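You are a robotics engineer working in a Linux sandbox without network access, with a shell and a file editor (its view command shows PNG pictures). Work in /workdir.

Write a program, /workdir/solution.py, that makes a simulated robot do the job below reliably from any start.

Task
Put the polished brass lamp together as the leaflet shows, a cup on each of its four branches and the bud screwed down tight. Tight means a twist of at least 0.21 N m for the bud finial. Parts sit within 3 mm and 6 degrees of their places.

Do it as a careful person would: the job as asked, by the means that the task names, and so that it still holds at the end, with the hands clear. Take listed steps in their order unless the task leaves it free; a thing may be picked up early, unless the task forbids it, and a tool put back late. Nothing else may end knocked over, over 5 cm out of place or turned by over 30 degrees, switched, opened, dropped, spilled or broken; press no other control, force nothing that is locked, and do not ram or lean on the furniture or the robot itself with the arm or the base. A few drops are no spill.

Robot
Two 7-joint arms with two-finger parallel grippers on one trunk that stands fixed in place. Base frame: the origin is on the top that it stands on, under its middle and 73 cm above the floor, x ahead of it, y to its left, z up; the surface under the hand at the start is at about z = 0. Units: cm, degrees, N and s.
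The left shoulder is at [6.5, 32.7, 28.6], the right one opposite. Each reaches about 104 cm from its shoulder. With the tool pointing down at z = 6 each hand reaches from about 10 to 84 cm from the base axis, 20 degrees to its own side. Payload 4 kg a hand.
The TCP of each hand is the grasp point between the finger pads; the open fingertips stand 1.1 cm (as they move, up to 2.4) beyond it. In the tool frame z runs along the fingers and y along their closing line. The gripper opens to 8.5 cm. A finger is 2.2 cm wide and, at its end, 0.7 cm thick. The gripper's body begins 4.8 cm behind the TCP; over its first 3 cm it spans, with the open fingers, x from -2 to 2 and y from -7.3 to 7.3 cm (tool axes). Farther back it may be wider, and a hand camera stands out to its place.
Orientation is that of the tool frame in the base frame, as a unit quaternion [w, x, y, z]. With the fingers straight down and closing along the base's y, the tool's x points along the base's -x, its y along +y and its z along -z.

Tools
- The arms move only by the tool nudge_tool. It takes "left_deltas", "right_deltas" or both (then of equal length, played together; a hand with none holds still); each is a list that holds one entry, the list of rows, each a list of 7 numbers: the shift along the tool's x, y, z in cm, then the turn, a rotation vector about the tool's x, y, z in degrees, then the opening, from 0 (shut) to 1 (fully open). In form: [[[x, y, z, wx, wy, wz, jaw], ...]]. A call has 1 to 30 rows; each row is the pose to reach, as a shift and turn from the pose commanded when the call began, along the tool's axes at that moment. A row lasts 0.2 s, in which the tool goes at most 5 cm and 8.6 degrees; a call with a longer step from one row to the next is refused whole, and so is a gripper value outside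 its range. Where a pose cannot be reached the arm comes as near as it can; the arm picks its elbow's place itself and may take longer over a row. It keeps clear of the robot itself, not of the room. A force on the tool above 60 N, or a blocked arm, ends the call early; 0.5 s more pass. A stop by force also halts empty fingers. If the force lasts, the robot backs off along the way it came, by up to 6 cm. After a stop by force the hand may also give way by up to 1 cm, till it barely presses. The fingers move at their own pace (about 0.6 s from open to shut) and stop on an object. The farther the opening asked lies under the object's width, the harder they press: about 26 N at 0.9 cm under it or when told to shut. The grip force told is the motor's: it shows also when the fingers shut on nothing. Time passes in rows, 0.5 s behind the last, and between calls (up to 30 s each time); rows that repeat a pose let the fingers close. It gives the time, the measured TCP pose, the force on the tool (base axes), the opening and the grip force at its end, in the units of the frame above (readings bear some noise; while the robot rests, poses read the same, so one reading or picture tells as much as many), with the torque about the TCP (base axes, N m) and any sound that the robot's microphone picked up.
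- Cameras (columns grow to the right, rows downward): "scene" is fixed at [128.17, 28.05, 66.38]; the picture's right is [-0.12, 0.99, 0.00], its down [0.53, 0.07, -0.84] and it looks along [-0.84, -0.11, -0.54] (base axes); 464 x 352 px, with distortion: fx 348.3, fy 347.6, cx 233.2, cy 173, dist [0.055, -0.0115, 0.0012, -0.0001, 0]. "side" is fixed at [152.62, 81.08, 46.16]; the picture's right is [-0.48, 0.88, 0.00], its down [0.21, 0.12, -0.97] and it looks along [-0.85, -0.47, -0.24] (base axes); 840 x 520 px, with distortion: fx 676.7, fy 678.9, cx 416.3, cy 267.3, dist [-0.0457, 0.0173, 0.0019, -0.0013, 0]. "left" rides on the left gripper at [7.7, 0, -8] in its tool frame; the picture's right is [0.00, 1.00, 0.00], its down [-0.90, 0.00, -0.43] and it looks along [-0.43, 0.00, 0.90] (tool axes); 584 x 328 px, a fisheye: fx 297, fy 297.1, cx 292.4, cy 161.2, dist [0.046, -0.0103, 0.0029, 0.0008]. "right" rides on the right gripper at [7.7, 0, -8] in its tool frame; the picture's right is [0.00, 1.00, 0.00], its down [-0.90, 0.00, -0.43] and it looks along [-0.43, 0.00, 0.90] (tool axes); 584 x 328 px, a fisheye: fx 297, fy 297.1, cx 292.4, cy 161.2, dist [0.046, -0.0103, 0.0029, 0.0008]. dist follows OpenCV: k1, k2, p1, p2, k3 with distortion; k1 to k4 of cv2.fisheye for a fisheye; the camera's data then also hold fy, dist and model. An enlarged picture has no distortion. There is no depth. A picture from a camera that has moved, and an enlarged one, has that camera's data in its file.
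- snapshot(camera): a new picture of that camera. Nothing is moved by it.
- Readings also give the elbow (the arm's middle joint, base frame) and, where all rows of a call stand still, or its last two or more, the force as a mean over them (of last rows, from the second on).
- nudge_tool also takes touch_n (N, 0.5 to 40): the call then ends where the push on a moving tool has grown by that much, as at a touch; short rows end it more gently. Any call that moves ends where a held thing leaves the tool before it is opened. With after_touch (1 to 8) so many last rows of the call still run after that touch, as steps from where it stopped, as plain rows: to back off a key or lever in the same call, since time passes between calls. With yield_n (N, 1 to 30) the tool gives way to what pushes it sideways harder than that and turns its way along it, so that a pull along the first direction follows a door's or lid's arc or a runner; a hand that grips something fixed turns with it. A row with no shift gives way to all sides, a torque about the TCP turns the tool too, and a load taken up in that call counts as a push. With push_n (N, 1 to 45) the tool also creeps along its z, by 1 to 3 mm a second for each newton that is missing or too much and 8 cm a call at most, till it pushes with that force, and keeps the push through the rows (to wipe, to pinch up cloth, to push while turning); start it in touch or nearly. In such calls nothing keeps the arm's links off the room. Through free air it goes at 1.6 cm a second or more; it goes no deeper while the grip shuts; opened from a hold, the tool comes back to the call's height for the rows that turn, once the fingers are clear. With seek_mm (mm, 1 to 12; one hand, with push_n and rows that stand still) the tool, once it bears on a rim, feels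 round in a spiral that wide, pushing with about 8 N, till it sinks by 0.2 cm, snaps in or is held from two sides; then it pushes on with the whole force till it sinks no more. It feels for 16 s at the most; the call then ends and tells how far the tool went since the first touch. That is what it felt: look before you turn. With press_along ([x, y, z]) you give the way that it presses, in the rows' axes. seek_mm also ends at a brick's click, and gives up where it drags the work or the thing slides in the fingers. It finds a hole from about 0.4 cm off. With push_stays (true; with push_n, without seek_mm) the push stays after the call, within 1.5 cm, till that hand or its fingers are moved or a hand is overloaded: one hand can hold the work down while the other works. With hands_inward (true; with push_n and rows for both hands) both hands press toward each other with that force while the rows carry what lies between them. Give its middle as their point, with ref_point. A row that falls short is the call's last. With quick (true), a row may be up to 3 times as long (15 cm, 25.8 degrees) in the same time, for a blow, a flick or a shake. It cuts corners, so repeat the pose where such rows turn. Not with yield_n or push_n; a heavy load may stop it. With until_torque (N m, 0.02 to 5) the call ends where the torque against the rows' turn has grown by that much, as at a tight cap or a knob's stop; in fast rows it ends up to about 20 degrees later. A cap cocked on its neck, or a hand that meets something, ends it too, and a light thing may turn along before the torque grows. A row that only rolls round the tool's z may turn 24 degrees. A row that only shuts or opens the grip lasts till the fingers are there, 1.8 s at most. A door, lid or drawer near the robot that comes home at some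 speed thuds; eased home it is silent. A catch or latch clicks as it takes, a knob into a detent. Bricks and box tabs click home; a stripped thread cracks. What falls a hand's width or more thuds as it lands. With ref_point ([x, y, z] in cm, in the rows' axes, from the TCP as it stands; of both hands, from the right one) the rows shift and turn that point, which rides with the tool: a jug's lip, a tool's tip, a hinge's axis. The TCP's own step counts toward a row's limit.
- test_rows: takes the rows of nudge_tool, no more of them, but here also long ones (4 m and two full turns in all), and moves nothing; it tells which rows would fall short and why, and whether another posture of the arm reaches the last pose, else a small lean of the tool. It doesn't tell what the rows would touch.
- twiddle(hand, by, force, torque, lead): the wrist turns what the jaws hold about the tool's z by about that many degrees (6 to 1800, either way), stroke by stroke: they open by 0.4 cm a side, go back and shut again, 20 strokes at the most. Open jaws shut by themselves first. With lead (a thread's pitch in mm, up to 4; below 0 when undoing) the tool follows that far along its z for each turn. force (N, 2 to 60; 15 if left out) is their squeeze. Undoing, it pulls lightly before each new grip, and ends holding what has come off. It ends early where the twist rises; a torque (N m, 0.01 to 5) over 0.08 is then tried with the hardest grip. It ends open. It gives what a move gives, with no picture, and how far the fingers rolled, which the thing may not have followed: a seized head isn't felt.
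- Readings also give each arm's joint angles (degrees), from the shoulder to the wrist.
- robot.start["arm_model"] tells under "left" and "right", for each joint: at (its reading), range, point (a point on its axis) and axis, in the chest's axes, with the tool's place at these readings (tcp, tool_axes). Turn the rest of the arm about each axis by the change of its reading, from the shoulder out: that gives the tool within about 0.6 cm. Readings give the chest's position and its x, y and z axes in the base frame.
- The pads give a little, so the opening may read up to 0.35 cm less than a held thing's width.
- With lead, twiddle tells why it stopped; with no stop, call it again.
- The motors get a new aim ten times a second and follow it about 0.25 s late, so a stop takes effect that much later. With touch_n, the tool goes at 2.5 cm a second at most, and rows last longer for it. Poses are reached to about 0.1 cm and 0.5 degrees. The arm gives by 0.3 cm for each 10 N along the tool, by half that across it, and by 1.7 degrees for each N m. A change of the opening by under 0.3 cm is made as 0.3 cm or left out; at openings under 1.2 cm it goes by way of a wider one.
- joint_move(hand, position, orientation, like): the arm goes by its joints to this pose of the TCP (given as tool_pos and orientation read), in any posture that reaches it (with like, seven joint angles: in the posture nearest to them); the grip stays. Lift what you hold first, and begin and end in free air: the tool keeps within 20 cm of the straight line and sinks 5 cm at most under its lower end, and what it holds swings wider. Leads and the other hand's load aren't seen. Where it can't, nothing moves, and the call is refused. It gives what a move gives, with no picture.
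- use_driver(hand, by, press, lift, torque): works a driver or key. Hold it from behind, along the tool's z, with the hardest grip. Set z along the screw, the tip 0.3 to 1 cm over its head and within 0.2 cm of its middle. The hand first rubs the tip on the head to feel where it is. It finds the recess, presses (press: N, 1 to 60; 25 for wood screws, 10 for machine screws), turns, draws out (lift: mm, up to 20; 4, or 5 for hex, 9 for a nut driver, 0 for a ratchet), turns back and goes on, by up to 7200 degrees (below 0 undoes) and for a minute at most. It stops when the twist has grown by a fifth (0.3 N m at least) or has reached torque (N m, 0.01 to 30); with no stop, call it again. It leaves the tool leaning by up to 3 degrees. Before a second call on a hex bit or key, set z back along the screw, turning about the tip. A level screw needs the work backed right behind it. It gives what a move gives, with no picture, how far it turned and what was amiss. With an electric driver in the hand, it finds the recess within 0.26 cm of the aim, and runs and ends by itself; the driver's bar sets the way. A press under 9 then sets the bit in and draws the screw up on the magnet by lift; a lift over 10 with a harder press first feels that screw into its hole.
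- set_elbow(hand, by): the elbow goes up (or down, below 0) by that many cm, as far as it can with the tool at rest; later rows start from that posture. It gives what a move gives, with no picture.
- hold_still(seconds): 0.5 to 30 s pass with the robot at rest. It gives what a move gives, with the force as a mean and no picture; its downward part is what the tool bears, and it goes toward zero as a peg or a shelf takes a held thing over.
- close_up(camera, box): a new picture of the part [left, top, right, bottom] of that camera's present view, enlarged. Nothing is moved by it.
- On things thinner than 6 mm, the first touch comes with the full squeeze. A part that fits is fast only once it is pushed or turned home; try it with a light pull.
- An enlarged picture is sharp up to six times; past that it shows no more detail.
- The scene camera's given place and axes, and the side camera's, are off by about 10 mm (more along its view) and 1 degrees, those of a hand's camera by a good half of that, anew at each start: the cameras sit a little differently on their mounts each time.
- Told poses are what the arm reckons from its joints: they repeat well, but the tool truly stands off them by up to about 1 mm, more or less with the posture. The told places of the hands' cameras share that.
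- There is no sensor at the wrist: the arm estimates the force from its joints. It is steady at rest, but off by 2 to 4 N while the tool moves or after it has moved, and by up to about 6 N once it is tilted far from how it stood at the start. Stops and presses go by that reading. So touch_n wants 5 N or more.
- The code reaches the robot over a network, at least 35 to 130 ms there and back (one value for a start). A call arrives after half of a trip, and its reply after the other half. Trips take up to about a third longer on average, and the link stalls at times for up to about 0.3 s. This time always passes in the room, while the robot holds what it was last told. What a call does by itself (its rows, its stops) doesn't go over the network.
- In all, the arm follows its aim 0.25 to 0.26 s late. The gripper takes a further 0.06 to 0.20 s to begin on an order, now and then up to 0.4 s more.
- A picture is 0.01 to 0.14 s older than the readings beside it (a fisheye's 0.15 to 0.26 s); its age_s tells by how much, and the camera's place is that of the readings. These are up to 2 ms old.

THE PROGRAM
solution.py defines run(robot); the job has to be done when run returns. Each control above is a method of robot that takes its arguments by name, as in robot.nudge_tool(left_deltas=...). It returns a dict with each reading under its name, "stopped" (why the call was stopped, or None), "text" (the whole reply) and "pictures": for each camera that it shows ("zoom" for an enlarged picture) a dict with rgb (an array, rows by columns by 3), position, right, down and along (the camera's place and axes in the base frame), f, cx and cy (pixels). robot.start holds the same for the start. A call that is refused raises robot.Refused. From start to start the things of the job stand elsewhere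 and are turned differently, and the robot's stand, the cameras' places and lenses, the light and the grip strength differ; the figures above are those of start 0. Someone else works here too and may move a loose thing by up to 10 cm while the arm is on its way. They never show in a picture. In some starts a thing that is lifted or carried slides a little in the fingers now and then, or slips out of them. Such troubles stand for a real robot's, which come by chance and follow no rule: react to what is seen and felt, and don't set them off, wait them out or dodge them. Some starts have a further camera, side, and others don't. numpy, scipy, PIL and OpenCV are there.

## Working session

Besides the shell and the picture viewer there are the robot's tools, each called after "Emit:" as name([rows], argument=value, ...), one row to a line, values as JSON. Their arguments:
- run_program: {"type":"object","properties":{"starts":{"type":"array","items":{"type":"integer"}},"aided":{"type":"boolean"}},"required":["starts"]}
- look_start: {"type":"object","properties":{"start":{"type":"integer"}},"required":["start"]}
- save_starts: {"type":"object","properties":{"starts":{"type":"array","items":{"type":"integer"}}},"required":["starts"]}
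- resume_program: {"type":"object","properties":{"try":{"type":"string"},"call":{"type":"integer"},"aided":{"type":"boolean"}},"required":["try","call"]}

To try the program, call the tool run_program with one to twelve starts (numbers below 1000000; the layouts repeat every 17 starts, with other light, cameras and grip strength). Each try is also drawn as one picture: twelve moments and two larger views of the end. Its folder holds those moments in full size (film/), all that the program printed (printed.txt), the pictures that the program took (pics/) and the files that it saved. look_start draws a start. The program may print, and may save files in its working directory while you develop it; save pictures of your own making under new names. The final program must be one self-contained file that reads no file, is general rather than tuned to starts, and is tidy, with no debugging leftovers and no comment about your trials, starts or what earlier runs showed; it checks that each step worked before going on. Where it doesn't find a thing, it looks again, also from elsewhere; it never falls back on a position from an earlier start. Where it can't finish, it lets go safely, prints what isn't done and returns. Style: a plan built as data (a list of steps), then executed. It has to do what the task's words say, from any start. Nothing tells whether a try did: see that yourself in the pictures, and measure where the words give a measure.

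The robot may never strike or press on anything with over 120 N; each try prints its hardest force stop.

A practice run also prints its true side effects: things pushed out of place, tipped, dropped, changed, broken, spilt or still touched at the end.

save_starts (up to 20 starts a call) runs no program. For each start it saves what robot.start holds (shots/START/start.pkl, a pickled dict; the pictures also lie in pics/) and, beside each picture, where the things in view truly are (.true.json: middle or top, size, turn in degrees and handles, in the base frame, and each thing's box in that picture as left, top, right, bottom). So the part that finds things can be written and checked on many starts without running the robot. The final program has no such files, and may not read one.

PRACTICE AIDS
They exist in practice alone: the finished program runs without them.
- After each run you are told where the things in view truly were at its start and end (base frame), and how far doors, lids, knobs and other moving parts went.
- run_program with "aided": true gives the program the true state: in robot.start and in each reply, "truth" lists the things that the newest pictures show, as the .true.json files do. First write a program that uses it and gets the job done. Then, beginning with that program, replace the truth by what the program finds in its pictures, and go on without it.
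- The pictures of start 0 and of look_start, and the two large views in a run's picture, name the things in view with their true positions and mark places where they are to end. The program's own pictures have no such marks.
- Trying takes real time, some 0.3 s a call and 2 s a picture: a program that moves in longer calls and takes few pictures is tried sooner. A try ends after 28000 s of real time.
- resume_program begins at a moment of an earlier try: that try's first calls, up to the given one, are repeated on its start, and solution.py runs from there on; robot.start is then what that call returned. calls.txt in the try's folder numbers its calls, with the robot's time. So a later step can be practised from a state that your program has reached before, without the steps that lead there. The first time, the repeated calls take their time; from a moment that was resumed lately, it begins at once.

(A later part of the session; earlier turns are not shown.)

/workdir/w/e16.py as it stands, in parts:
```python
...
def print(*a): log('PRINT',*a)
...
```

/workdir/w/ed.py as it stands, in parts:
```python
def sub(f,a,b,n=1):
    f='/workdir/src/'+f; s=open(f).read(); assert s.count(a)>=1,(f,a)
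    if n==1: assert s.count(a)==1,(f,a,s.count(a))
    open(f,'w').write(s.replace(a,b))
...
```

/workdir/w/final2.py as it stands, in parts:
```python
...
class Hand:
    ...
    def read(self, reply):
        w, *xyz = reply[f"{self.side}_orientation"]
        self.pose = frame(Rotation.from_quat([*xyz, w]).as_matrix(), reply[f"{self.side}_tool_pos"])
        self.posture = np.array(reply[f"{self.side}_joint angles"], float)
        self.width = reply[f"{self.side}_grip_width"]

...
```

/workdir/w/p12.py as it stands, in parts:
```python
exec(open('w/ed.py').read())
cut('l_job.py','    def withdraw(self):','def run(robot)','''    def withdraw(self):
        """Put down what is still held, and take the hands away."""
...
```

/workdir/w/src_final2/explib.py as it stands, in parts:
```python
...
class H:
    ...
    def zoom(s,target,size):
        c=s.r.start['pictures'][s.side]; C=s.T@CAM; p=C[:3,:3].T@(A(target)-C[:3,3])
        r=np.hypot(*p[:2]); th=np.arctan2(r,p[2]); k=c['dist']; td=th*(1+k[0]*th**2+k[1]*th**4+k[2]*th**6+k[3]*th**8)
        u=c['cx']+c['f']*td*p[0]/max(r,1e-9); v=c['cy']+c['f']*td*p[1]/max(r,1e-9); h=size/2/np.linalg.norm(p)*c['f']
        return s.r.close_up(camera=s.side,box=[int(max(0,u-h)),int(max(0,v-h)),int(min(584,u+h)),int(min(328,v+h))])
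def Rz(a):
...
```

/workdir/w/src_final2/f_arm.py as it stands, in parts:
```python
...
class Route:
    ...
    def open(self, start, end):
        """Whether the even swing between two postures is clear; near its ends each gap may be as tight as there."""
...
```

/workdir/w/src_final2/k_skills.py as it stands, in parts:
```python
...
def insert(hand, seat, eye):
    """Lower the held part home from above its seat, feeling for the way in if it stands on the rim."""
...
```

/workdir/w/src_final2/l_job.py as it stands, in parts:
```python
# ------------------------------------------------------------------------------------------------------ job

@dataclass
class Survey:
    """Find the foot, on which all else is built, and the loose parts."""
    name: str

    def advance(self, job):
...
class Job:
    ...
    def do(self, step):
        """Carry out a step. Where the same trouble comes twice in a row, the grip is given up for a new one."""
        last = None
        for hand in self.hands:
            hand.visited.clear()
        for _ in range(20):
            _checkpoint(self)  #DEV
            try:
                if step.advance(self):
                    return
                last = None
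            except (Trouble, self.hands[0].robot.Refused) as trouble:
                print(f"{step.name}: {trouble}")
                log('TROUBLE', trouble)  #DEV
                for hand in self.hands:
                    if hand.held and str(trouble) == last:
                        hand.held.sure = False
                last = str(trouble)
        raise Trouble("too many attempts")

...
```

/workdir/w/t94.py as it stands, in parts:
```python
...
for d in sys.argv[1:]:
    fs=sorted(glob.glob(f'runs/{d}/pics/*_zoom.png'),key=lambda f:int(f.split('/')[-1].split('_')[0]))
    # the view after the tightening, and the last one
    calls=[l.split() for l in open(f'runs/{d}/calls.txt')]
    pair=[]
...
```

View /workdir/w/m.png

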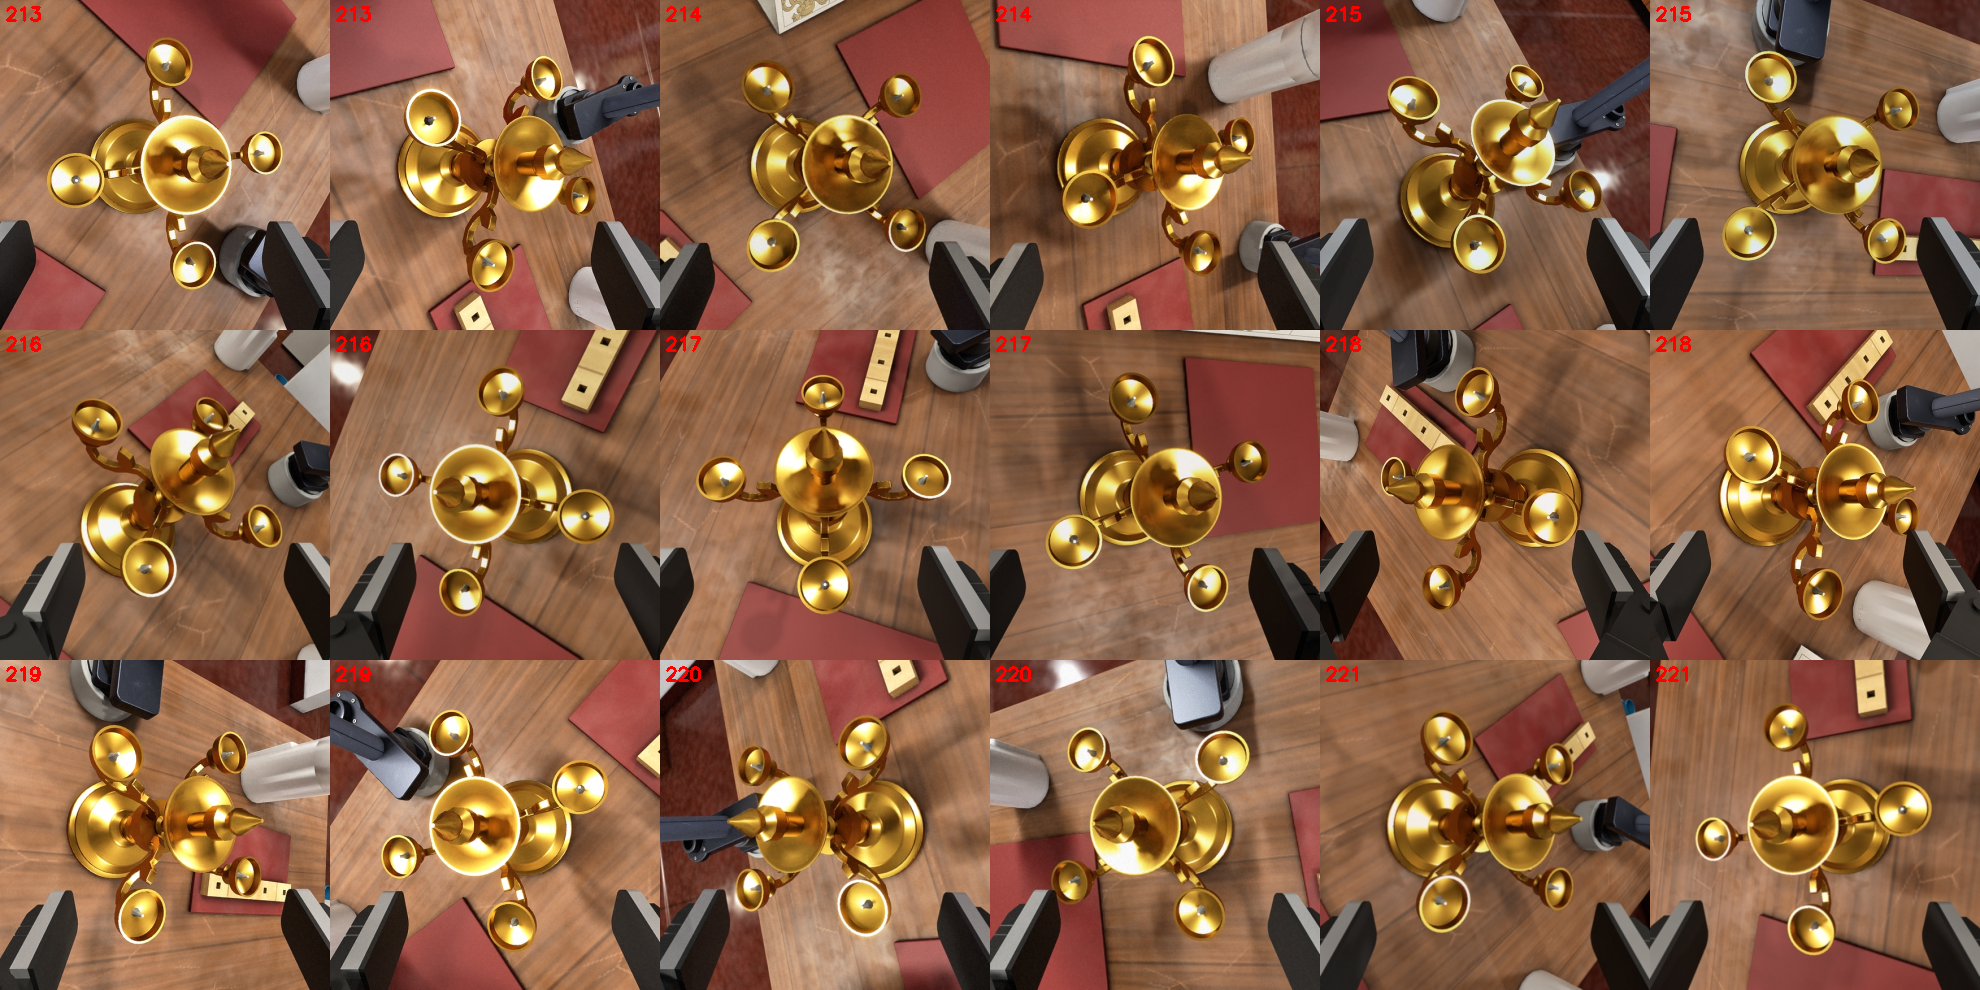

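```bash
cd /workdir; awk '{printf "%s:%s:%s ", $1,int($2),substr($4,1,2)}' runs/035_start219/calls.txt | cut -c1-20000 | tr ' ' '\n' | awk -F: '$1>=740' | tr '\n' ' '; grep -h "no way to its grip" runs/03[0-5]*/printed.txt runs/0[23]*/trace.txt | grep -v ^TROUBLE | sort | uniq -c; grep -l "no way to its grip" runs/*/trace.txt
```

```text
740:1477:nu 741:1478:jo 742:1482:jo 743:1483:ho 744:1483:cl 745:1487:jo 746:1492:jo 747:1493:ho 748:1493:cl 749:1496:nu 750:1500:jo 751:1505:jo 752:1506:ho 753:1506:cl 754:1507:nu 755:1508:ho 756:1508:cl 757:1509:nu 758:1511:nu 759:1513:nu 760:1514:nu 761:1517:jo 762:1520:jo 763:1521:ho 764:1521:cl 765:1526:jo 766:1527:ho 767:1527:cl 768:1530:nu 769:1538:jo 770:1539:ho 771:1539:cl 772:1540:nu 773:1541:ho 774:1541:cl 775:1542:nu 776:1544:nu 777:1546:nu 778:1548:nu 779:1550:ho 780:1550:cl 781:1553:jo 782:1554:ho 783:1554:cl 784:1555:nu 785:1558:nu 786:1559:nu 787:1561:nu 788:1562:ho 789:1562:cl 790:1563:nu 791:1564:jo 792:1567:jo 793:1569:ho 794:1569:cl 795:1573:jo 796:1574:ho 797:1574:cl 798:1579:nu 799:1589:jo 800:1590:ho 801:1590:cl 802:1591:nu 803:1592:ho 804:1592:cl 805:1593:nu 806:1596:nu 807:1597:nu 808:1599:nu 809:1601:nu 810:1602:nu 811:1603:jo 812:1607:jo 813:1608:ho 814:1608:cl 815:1612:jo 816:1613:ho 817:1613:cl 818:1616:nu 819:1618:jo 820:1619:ho 821:1619:cl 822:1621:nu 823:1624:jo 824:1625:ho 825:1625:cl 826:1629:jo 827:1630:ho 828:1630:cl 829:1633:nu 830:1639:jo 831:1645:jo 832:1646:jo 833:1647:ho 834:1647:cl 835:1648:nu 836:1649:ho 837:1649:cl 838:1650:nu 839:1652:nu 840:1654:nu 841:1656:nu 842:1657:ho 843:1657:cl 844:1661:jo 845:1664:jo 846:1665:jo 847:1666:ho 848:1666:cl 849:1667:nu 850:1670:nu 851:1671:nu 852:1673:nu 853:1674:ho 854:1674:cl 855:1676:nu 856:1677:jo 857:1681:jo 858:1682:ho 859:1682:cl 860:1685:jo 861:1688:jo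 862:1689:ho 863:1689:cl 864:1702:jo 865:1703:nu 866:1706:jo 867:1710:jo 868:1711:ho 869:1711:cl 870:1713:nu 871:1714:ho 872:1714:cl 873:1715:nu 874:1717:nu 875:1718:nu 876:1720:nu 877:1721:ho 878:1721:cl 879:1723:jo 880:1725:nu 881:1726:nu 882:1729:jo 883:1730:ho 884:1730:cl 885:1734:jo 886:1735:ho 887:1735:cl 888:1738:nu 889:1746:jo 890:1755:jo 891:1756:ho 892:1756:cl 893:1757:nu 894:1758:ho 895:1758:cl 896:1759:nu 897:1761:nu 898:1763:nu 899:1765:nu 900:1766:ho 901:1766:cl 902:1770:jo 903:1773:jo 904:1774:ho 905:1774:cl 906:1775:nu 907:1778:nu 908:1780:nu 909:1782:nu 910:1783:ho 911:1783:cl 912:1785:nu 913:1789:jo 914:1793:jo 915:1794:ho 916:1794:cl 917:1798:jo 918:1799:ho 919:1799:cl 920:1802:nu 921:1810:jo 922:1818:jo 923:1819:ho 924:1819:cl 925:1820:nu 926:1821:ho 927:1821:cl 928:1823:nu 929:1825:nu 930:1827:nu 931:1829:nu 932:1830:ho 933:1830:cl 934:1833:jo 935:1835:jo 936:1836:ho 937:1836:cl 938:1839:jo 939:1842:jo 940:1843:ho 941:1843:cl 942:1844:nu 943:1845:ho 944:1845:cl 945:1846:cl 946:1850:jo 947:1852:jo 948:1854:ho 949:1854:cl 950:1854:cl 951:1855:nu 952:1856:nu 953:1857:nu 954:1861:nu 955:1861:cl 956:1862:nu 957:1864:nu 958:1864:cl 959:1867:jo 960:1871:jo 961:1872:nu 962:1875:jo 963:1876:ho 964:1876:cl 965:1889:jo 966:1890:ho 967:1890:cl 968:1893:jo 969:1896:jo       2 PRINT branch 2: the left arm has no way to its grip
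      2 PRINT branch 3: the left arm has no way to its grip
      1 PRINT branch 4: the left arm has no way to its grip
      1 PRINT cup 3: the left arm has no way to its grip
      2 PRINT cup 4: the left arm has no way to its grip
      2 branch 2: the left arm has no way to its grip
      2 branch 3: the left arm has no way to its grip
      1 cup 3: the left arm has no way to its grip
      1 cup 4: the left arm has no way to its grip
runs/018_start11/trace.txt
runs/024_start15/trace.txt
runs/025_start14/trace.txt
runs/026_start103/trace.txt
runs/026_start113/trace.txt
runs/030_start102/trace.txt
runs/030_start700003/trace.txt
runs/032_start204/trace.txt
```

```bash
cd /workdir; cat > w/t95.py <<'E'
import sys,glob,cv2,numpy as np
d=sys.argv[1]; lo,hi=map(int,sys.argv[2:4]); S=int(sys.argv[4]) if len(sys.argv)>4 else 250
calls=[l.split() for l in open(f'runs/{d}/calls.txt')]; cl=[int(c[0]) for c in calls if c[3]=='close_up']
fs=sorted(glob.glob(f'runs/{d}/pics/*_zoom.png'),key=lambda f:int(f.split('/')[-1].split('_')[0])); print(len(cl),len(fs)); ims=[]
for n,f in zip(cl[::-1],fs[::-1]):
    if lo<=n<=hi:
        im=cv2.imread(f); k=S/max(im.shape[:2]); im=cv2.resize(im,None,fx=k,fy=k,interpolation=cv2.INTER_AREA)
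        im=cv2.copyMakeBorder(im,0,S-im.shape[0],0,S-im.shape[1],0); cv2.putText(im,str(n),(5,20),0,.6,(0,0,255),2); ims.insert(0,im)
ims+=[ims[0]*0]*(-len(ims)%7)
cv2.imwrite('w/m.png',np.vstack([np.hstack(ims[k:k+7]) for k in range(0,len(ims),7)]))
E
python w/t95.py 035_start219 740 940; for f in 030_start102 030_start700003 032_start204 026_start103 026_start113; do echo == $f; grep -a -B7 "^PRINT.*no way to its grip" runs/$f/trace.txt | cut -c1-250 | head -16; done
```

```text
284 284
== 030_start102
      home? [ 0.03 -0.04]
   #269 495s/845 joint r q [7, -9, 0, 104, -8, 71, 52] dq 1  -> [37.22, -24.82, 37.55] F [-0.8, 1.7, 3.3] w 8.51 
   #270 499s/848 joint r q [-46, -4, 4, 82, 0, 102, 49] dq 4  -> [23.94, -54.01, 46.03] F [-0.3, -2.3, 1.7] w 8.51 
   seated [0. 0. 0. 0. 0. 0.]
STEP branch 2
CHECKPOINT 270
   take left (7.22 -10.17 2.53) z[-0.08 -0.11 0.99] x[-0.70 -0.70 -0.13] lean 20 w 0.7 cost 3.5 tool [ 0.31  0.34 -0.89]
PRINT branch 2: the left arm has no way to its grip
== 030_start700003
   #669 joint_move REFUSED it found no way there; nothing moved {'hand': '', 'position': [24.0, -54.0, 46.0], 'orientation': [-0.0, 1.0, -0.0, -0.0], 'like': [-49.6, -4.2, -0.0, 82.5, -0.0, 101.7, 49.6]}
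   #670 1392s/2428 joint r q [-17, 10, 1, 91, -20, 89, 71] dq 1  -> [40.85, -32.82, 35.27] F [-0.1, -2.1, 0.7] w 8.47 
   #671 1394s/2430 joint r q [-46, -4, 3, 82, 0, 102, 49] dq 3  -> [24.0, -53.99, 46.07] F [-1.2, -0.2, -0.8] w 8.47 
   seated [0. 0. 0. 0. 0. 0.]
STEP cup 4
CHECKPOINT 671
   take left (14.92 -18.85 0.97) z[-0.86 0.02 0.50] x[-0.50 0.00 -0.87] lean 0 w 4.3 cost 2.7 tool [ 0.86 -0.02 -0.5 ]
PRINT cup 4: the left arm has no way to its grip
== 032_start204
   #237 446s/663 joint r q [-45, -6, -12, 93, 101, -29, -50] dq 1  -> [59.83, -48.64, 70.69] F [2.1, -2.8, 1.4] w 8.53 
   #238 450s/667 joint r q [-42, -6, -1, 88, 52, 37, -1] dq 6  -> [37.31, -78.42, 66.31] F [2.2, -1.7, 2.9] w 8.53 
   #239 454s/670 joint r q [-44, -4, 5, 83, 1, 102, 49] dq 6  -> [24.0, -54.01, 45.98] F [0.4, 1.5, 0.8] w 8.53 
   seated [0. 0. 0. 0. 0. 0.]
STEP branch 2
CHECKPOINT 239
   take left (7.32 -10.02 2.53) z[-0.13 -0.14 0.98] x[-0.70 -0.69 -0.19] lean 10 w 0.7 cost 4.1 tool [ 0.25  0.25 -0.94]
PRINT branch 2: the left arm has no way to its grip
== 026_start103
   #344 638s/991 joint r q [58, 10, -3, 94, -7, 62, 91] dq 2  -> [25.09, 7.95, 32.33] F [0.2, -1.3, 0.0] w 2.27 
   #345 641s/995 joint r q [12, 3, 7, 89, -4, 82, 70] dq 8  -> [42.77, -27.51, 39.24] F [0.2, 0.1, -0.2] w 2.27 
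   #346 644s/998 joint r q [-43, -5, 6, 83, 0, 102, 49] dq 6  -> [23.93, -54.0, 45.98] F [1.3, -0.4, -0.2] w 2.27 
   #347 645s/999 nudge l [0.0, 0.0, 0.0, 0.0, 0.0, 0.0, 0.8]  -> [24.04, 53.98, 46.0] F [0.4, 0.4, 0.5] w 6.84 
   #348 joint_move REFUSED it found no way there; nothing moved {'hand': '', 'position': [19.3, 43.9, 10.3], 'orientation': [0.1, 0.9, 0.3, -0.2], 'like': [-43.1, 24.6, 0.0, 131.1, -2.5, 49.8, 13.9]}
   #349 646s/1000 joint l q [-45, -5, 3, 84, 0, 102, 49] dq 1  -> [24.29, 53.25, 45.65] F [0.6, 1.3, 0.2] w 6.84 
   #350 joint_move REFUSED it found no way there; nothing moved {'hand': '', 'position': [19.3, 43.9, 10.3], 'orientation': [0.1, 0.9, 0.3, -0.2], 'like': [-43.1, 24.6, 0.0, 131.1, -2.5, 49.8, 13.9]}
PRINT branch 4: the left arm has no way to its grip
== 026_start113
      locate cup [ 0.02 -0.02 -0.03  0.72  0.25  0.  ] support 0.47 brass 0.64 [12.71 -3.85 13.82] v 179
      home? [ 0.03 -0.03]
   #687 1439s/2504 joint r q [-47, -4, 3, 82, 0, 102, 50] dq 3  -> [23.93, -54.06, 45.99] F [0.2, -0.2, 0.0] w 8.5 
   seated [ 0.  0.  0. -0. -0.  0.]
STEP cup 4
CHECKPOINT 687
   take left (14.99 -18.92 0.98) z[-0.87 0.03 0.50] x[-0.50 0.00 -0.87] lean 0 w 4.3 cost 2.7 tool [ 0.87 -0.03 -0.5 ]
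PRINT cup 4: the left arm has no way to its grip
```

View /workdir/w/m.png

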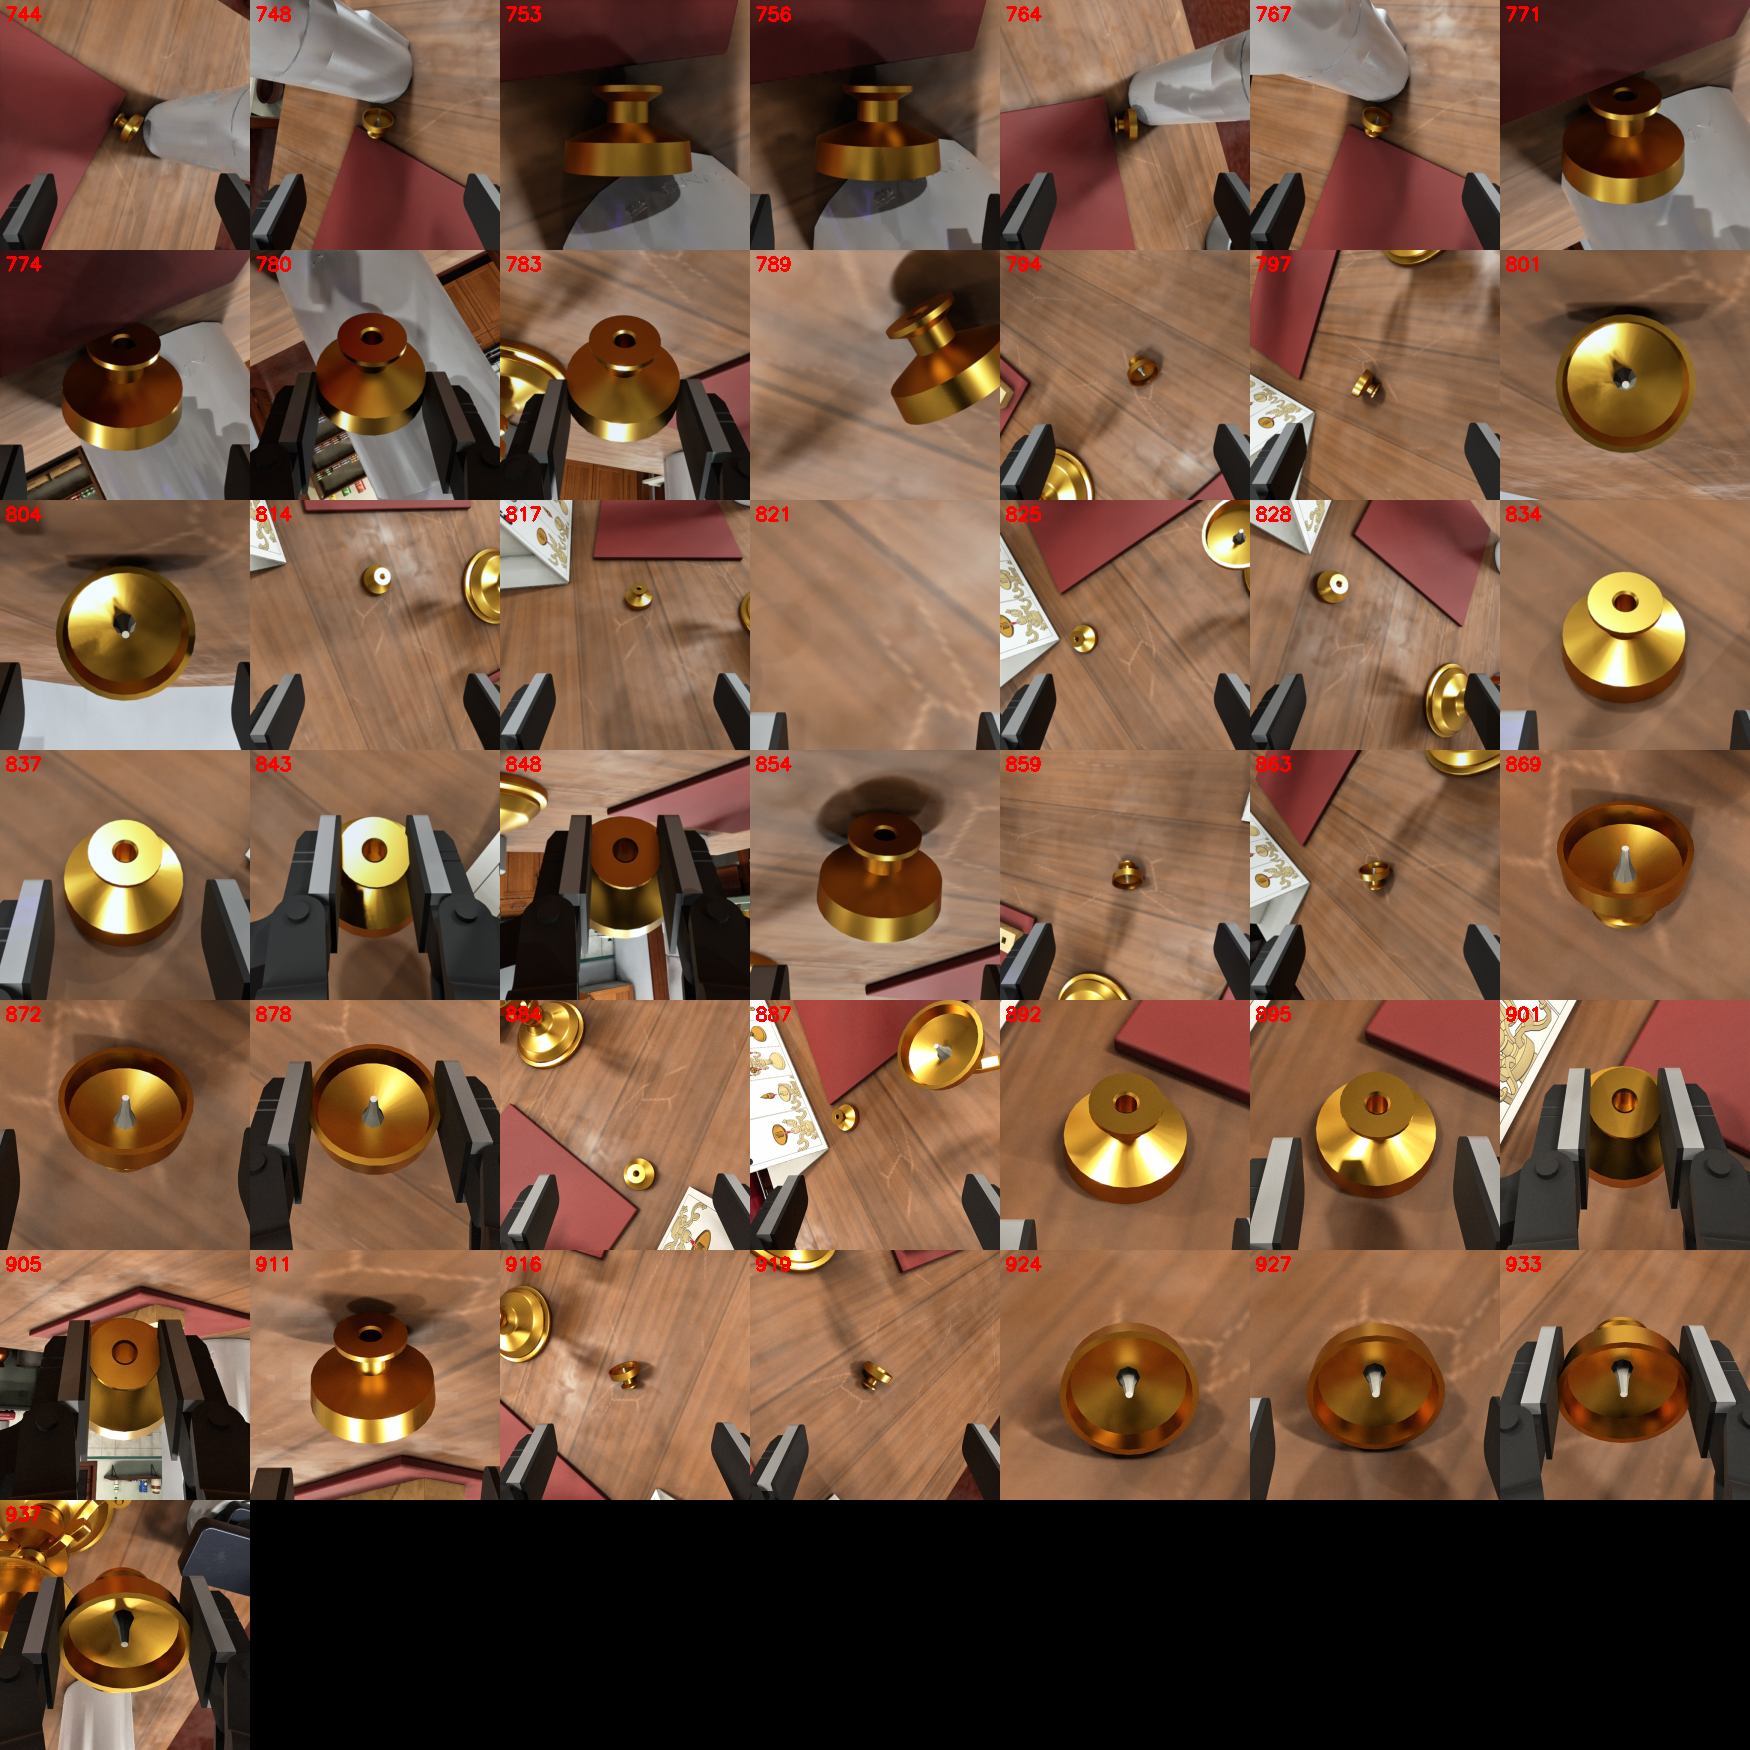

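```bash
cd /workdir; cat > w/p13.py <<'E'
exec(open('w/ed.py').read())
sub('l_job.py','        for _ in range(20):\n','        for _ in range(ATTEMPTS):\n')
sub('l_job.py','''------ job

@dataclass
class Survey''','''------ job

ATTEMPTS = 36       # how often a step may grip, put down or look again before the job is given up


@dataclass
class Survey''')
E
python w/p13.py; w/build.sh final; diff w/final2.py solution.py; grep -nE '#' solution.py | grep -v '# ----' | cut -c1-170
```

```text
2432 solution.py
2200a2201,2203
> ATTEMPTS = 36       # how often a step may grip, put down or look again before the job is given up
> 
> 
2396c2399
<         for _ in range(20):
---
>         for _ in range(ATTEMPTS):
280:PITCH = 1.5     # of the rod's thread, in mm
281:PIN = np.array([7.3, 0, 2.4])       # where a cup sits, from the top of the branch's tenon
323:LYING = {STOUT: 90, HUB: 90, SLIM: 88, DISH: 25, BUD: 106, CUP: 62}      # the tilt of a part that has fallen over
325:# The pale sides of the open fingers' pads, in the tool's frame.
515:LOOSE, ASKEW = (1, 1, 1, 20, 20, 20), (0.2, 0.2, 0.2, 0.4, 0.4, 0.4)     # the leeway of a part; of a view
516:SEEN, PLAIN = 0.25, 0.35      # the support from which a thing counts as being where it was fitted; beyond doubt
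551:LOW, HIGH = 8, 29       # floors for the hands: above the loose parts, and above all that is on the table
552:GRAZE, BERTH = 0.12, 0.25      # how near the fingers may come to the table or a board, and to other things
581:    sure: bool = True       # seen well enough to plan a grip on it
907:        self.held, self.hold, self.grip = None, None, None      # the thing in the fingers, its pose in them, and how
940:    # Moving
1069:    # Looking
1106:FLAT = (2, 2, 0.02, 0.1, 0.1, 8)     # the leeway of a thing that stands on the table
1108:WOOD = (158, 113, 82)                # the table's colour in a picture that is neither dark nor tinted
1208:        ways.append(shift((-shape.middle[0], 0, 1.8)))      # in its holder
1280:            score -= 0.35 * (pose[2, 2] < -0.9)     # a part seldom stands on its head
1323:# Where the left camera stands and what it looks at; the right one does the same in the mirror.
1433:        else:       # at the rim of the views, what was seen well before is better
1535:BACK, RISE = 8.0, 7.0       # how far a hand comes in along its fingers, and how far it lifts a part
1536:# Turned parts are gripped at these heights and widths, the first of them for choice.
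1539:# A branch that lies flat is gripped by its edges: x, z, the slope of the closing line, the width, and the cost.
1552:    slack: float = 0.0      # how far it may cut into the berths of things
1714:HOME = 0.2      # the height above its seat up to which a part counts as home
1715:MEETING_POINTS = [(48, 0, 24), (44, 16, 26), (44, -16, 26), (36, 0, 36)]      # within reach of both arms
1844:# The leeway of a part on the table, in the other hand or on the lamp, in the own fingers, and of what takes a part.
1847:SLIDING = (0.06, 0.06, 0.4, 1, 1, 2)      # of a part on its seat
1848:HOVER = 1.8     # how high a part is held over the mouth of its seat while it is lined up
1887:        return pose, support if support > PLAIN else support - 0.06      # a faint match may be one by chance
1929:        part.sure = fit(views[-1:], part.shape, part.pose, ASKEW, NEAR)[1] > SEEN / 2      # it is still there
2023:    hand.grip.cost += 1     # so that a grip that leads nowhere is not taken over and over
2189:    for margin in (1.45, 1.45, 1.45, 1.45, 1.45, 1.3, 1.3, 1.2, 1.2):       # less, should the fingers slip
2201:ATTEMPTS = 36       # how often a step may grip, put down or look again before the job is given up
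2428:    except Exception as trouble:        # whatever it was, the hands still have to let go safely
```

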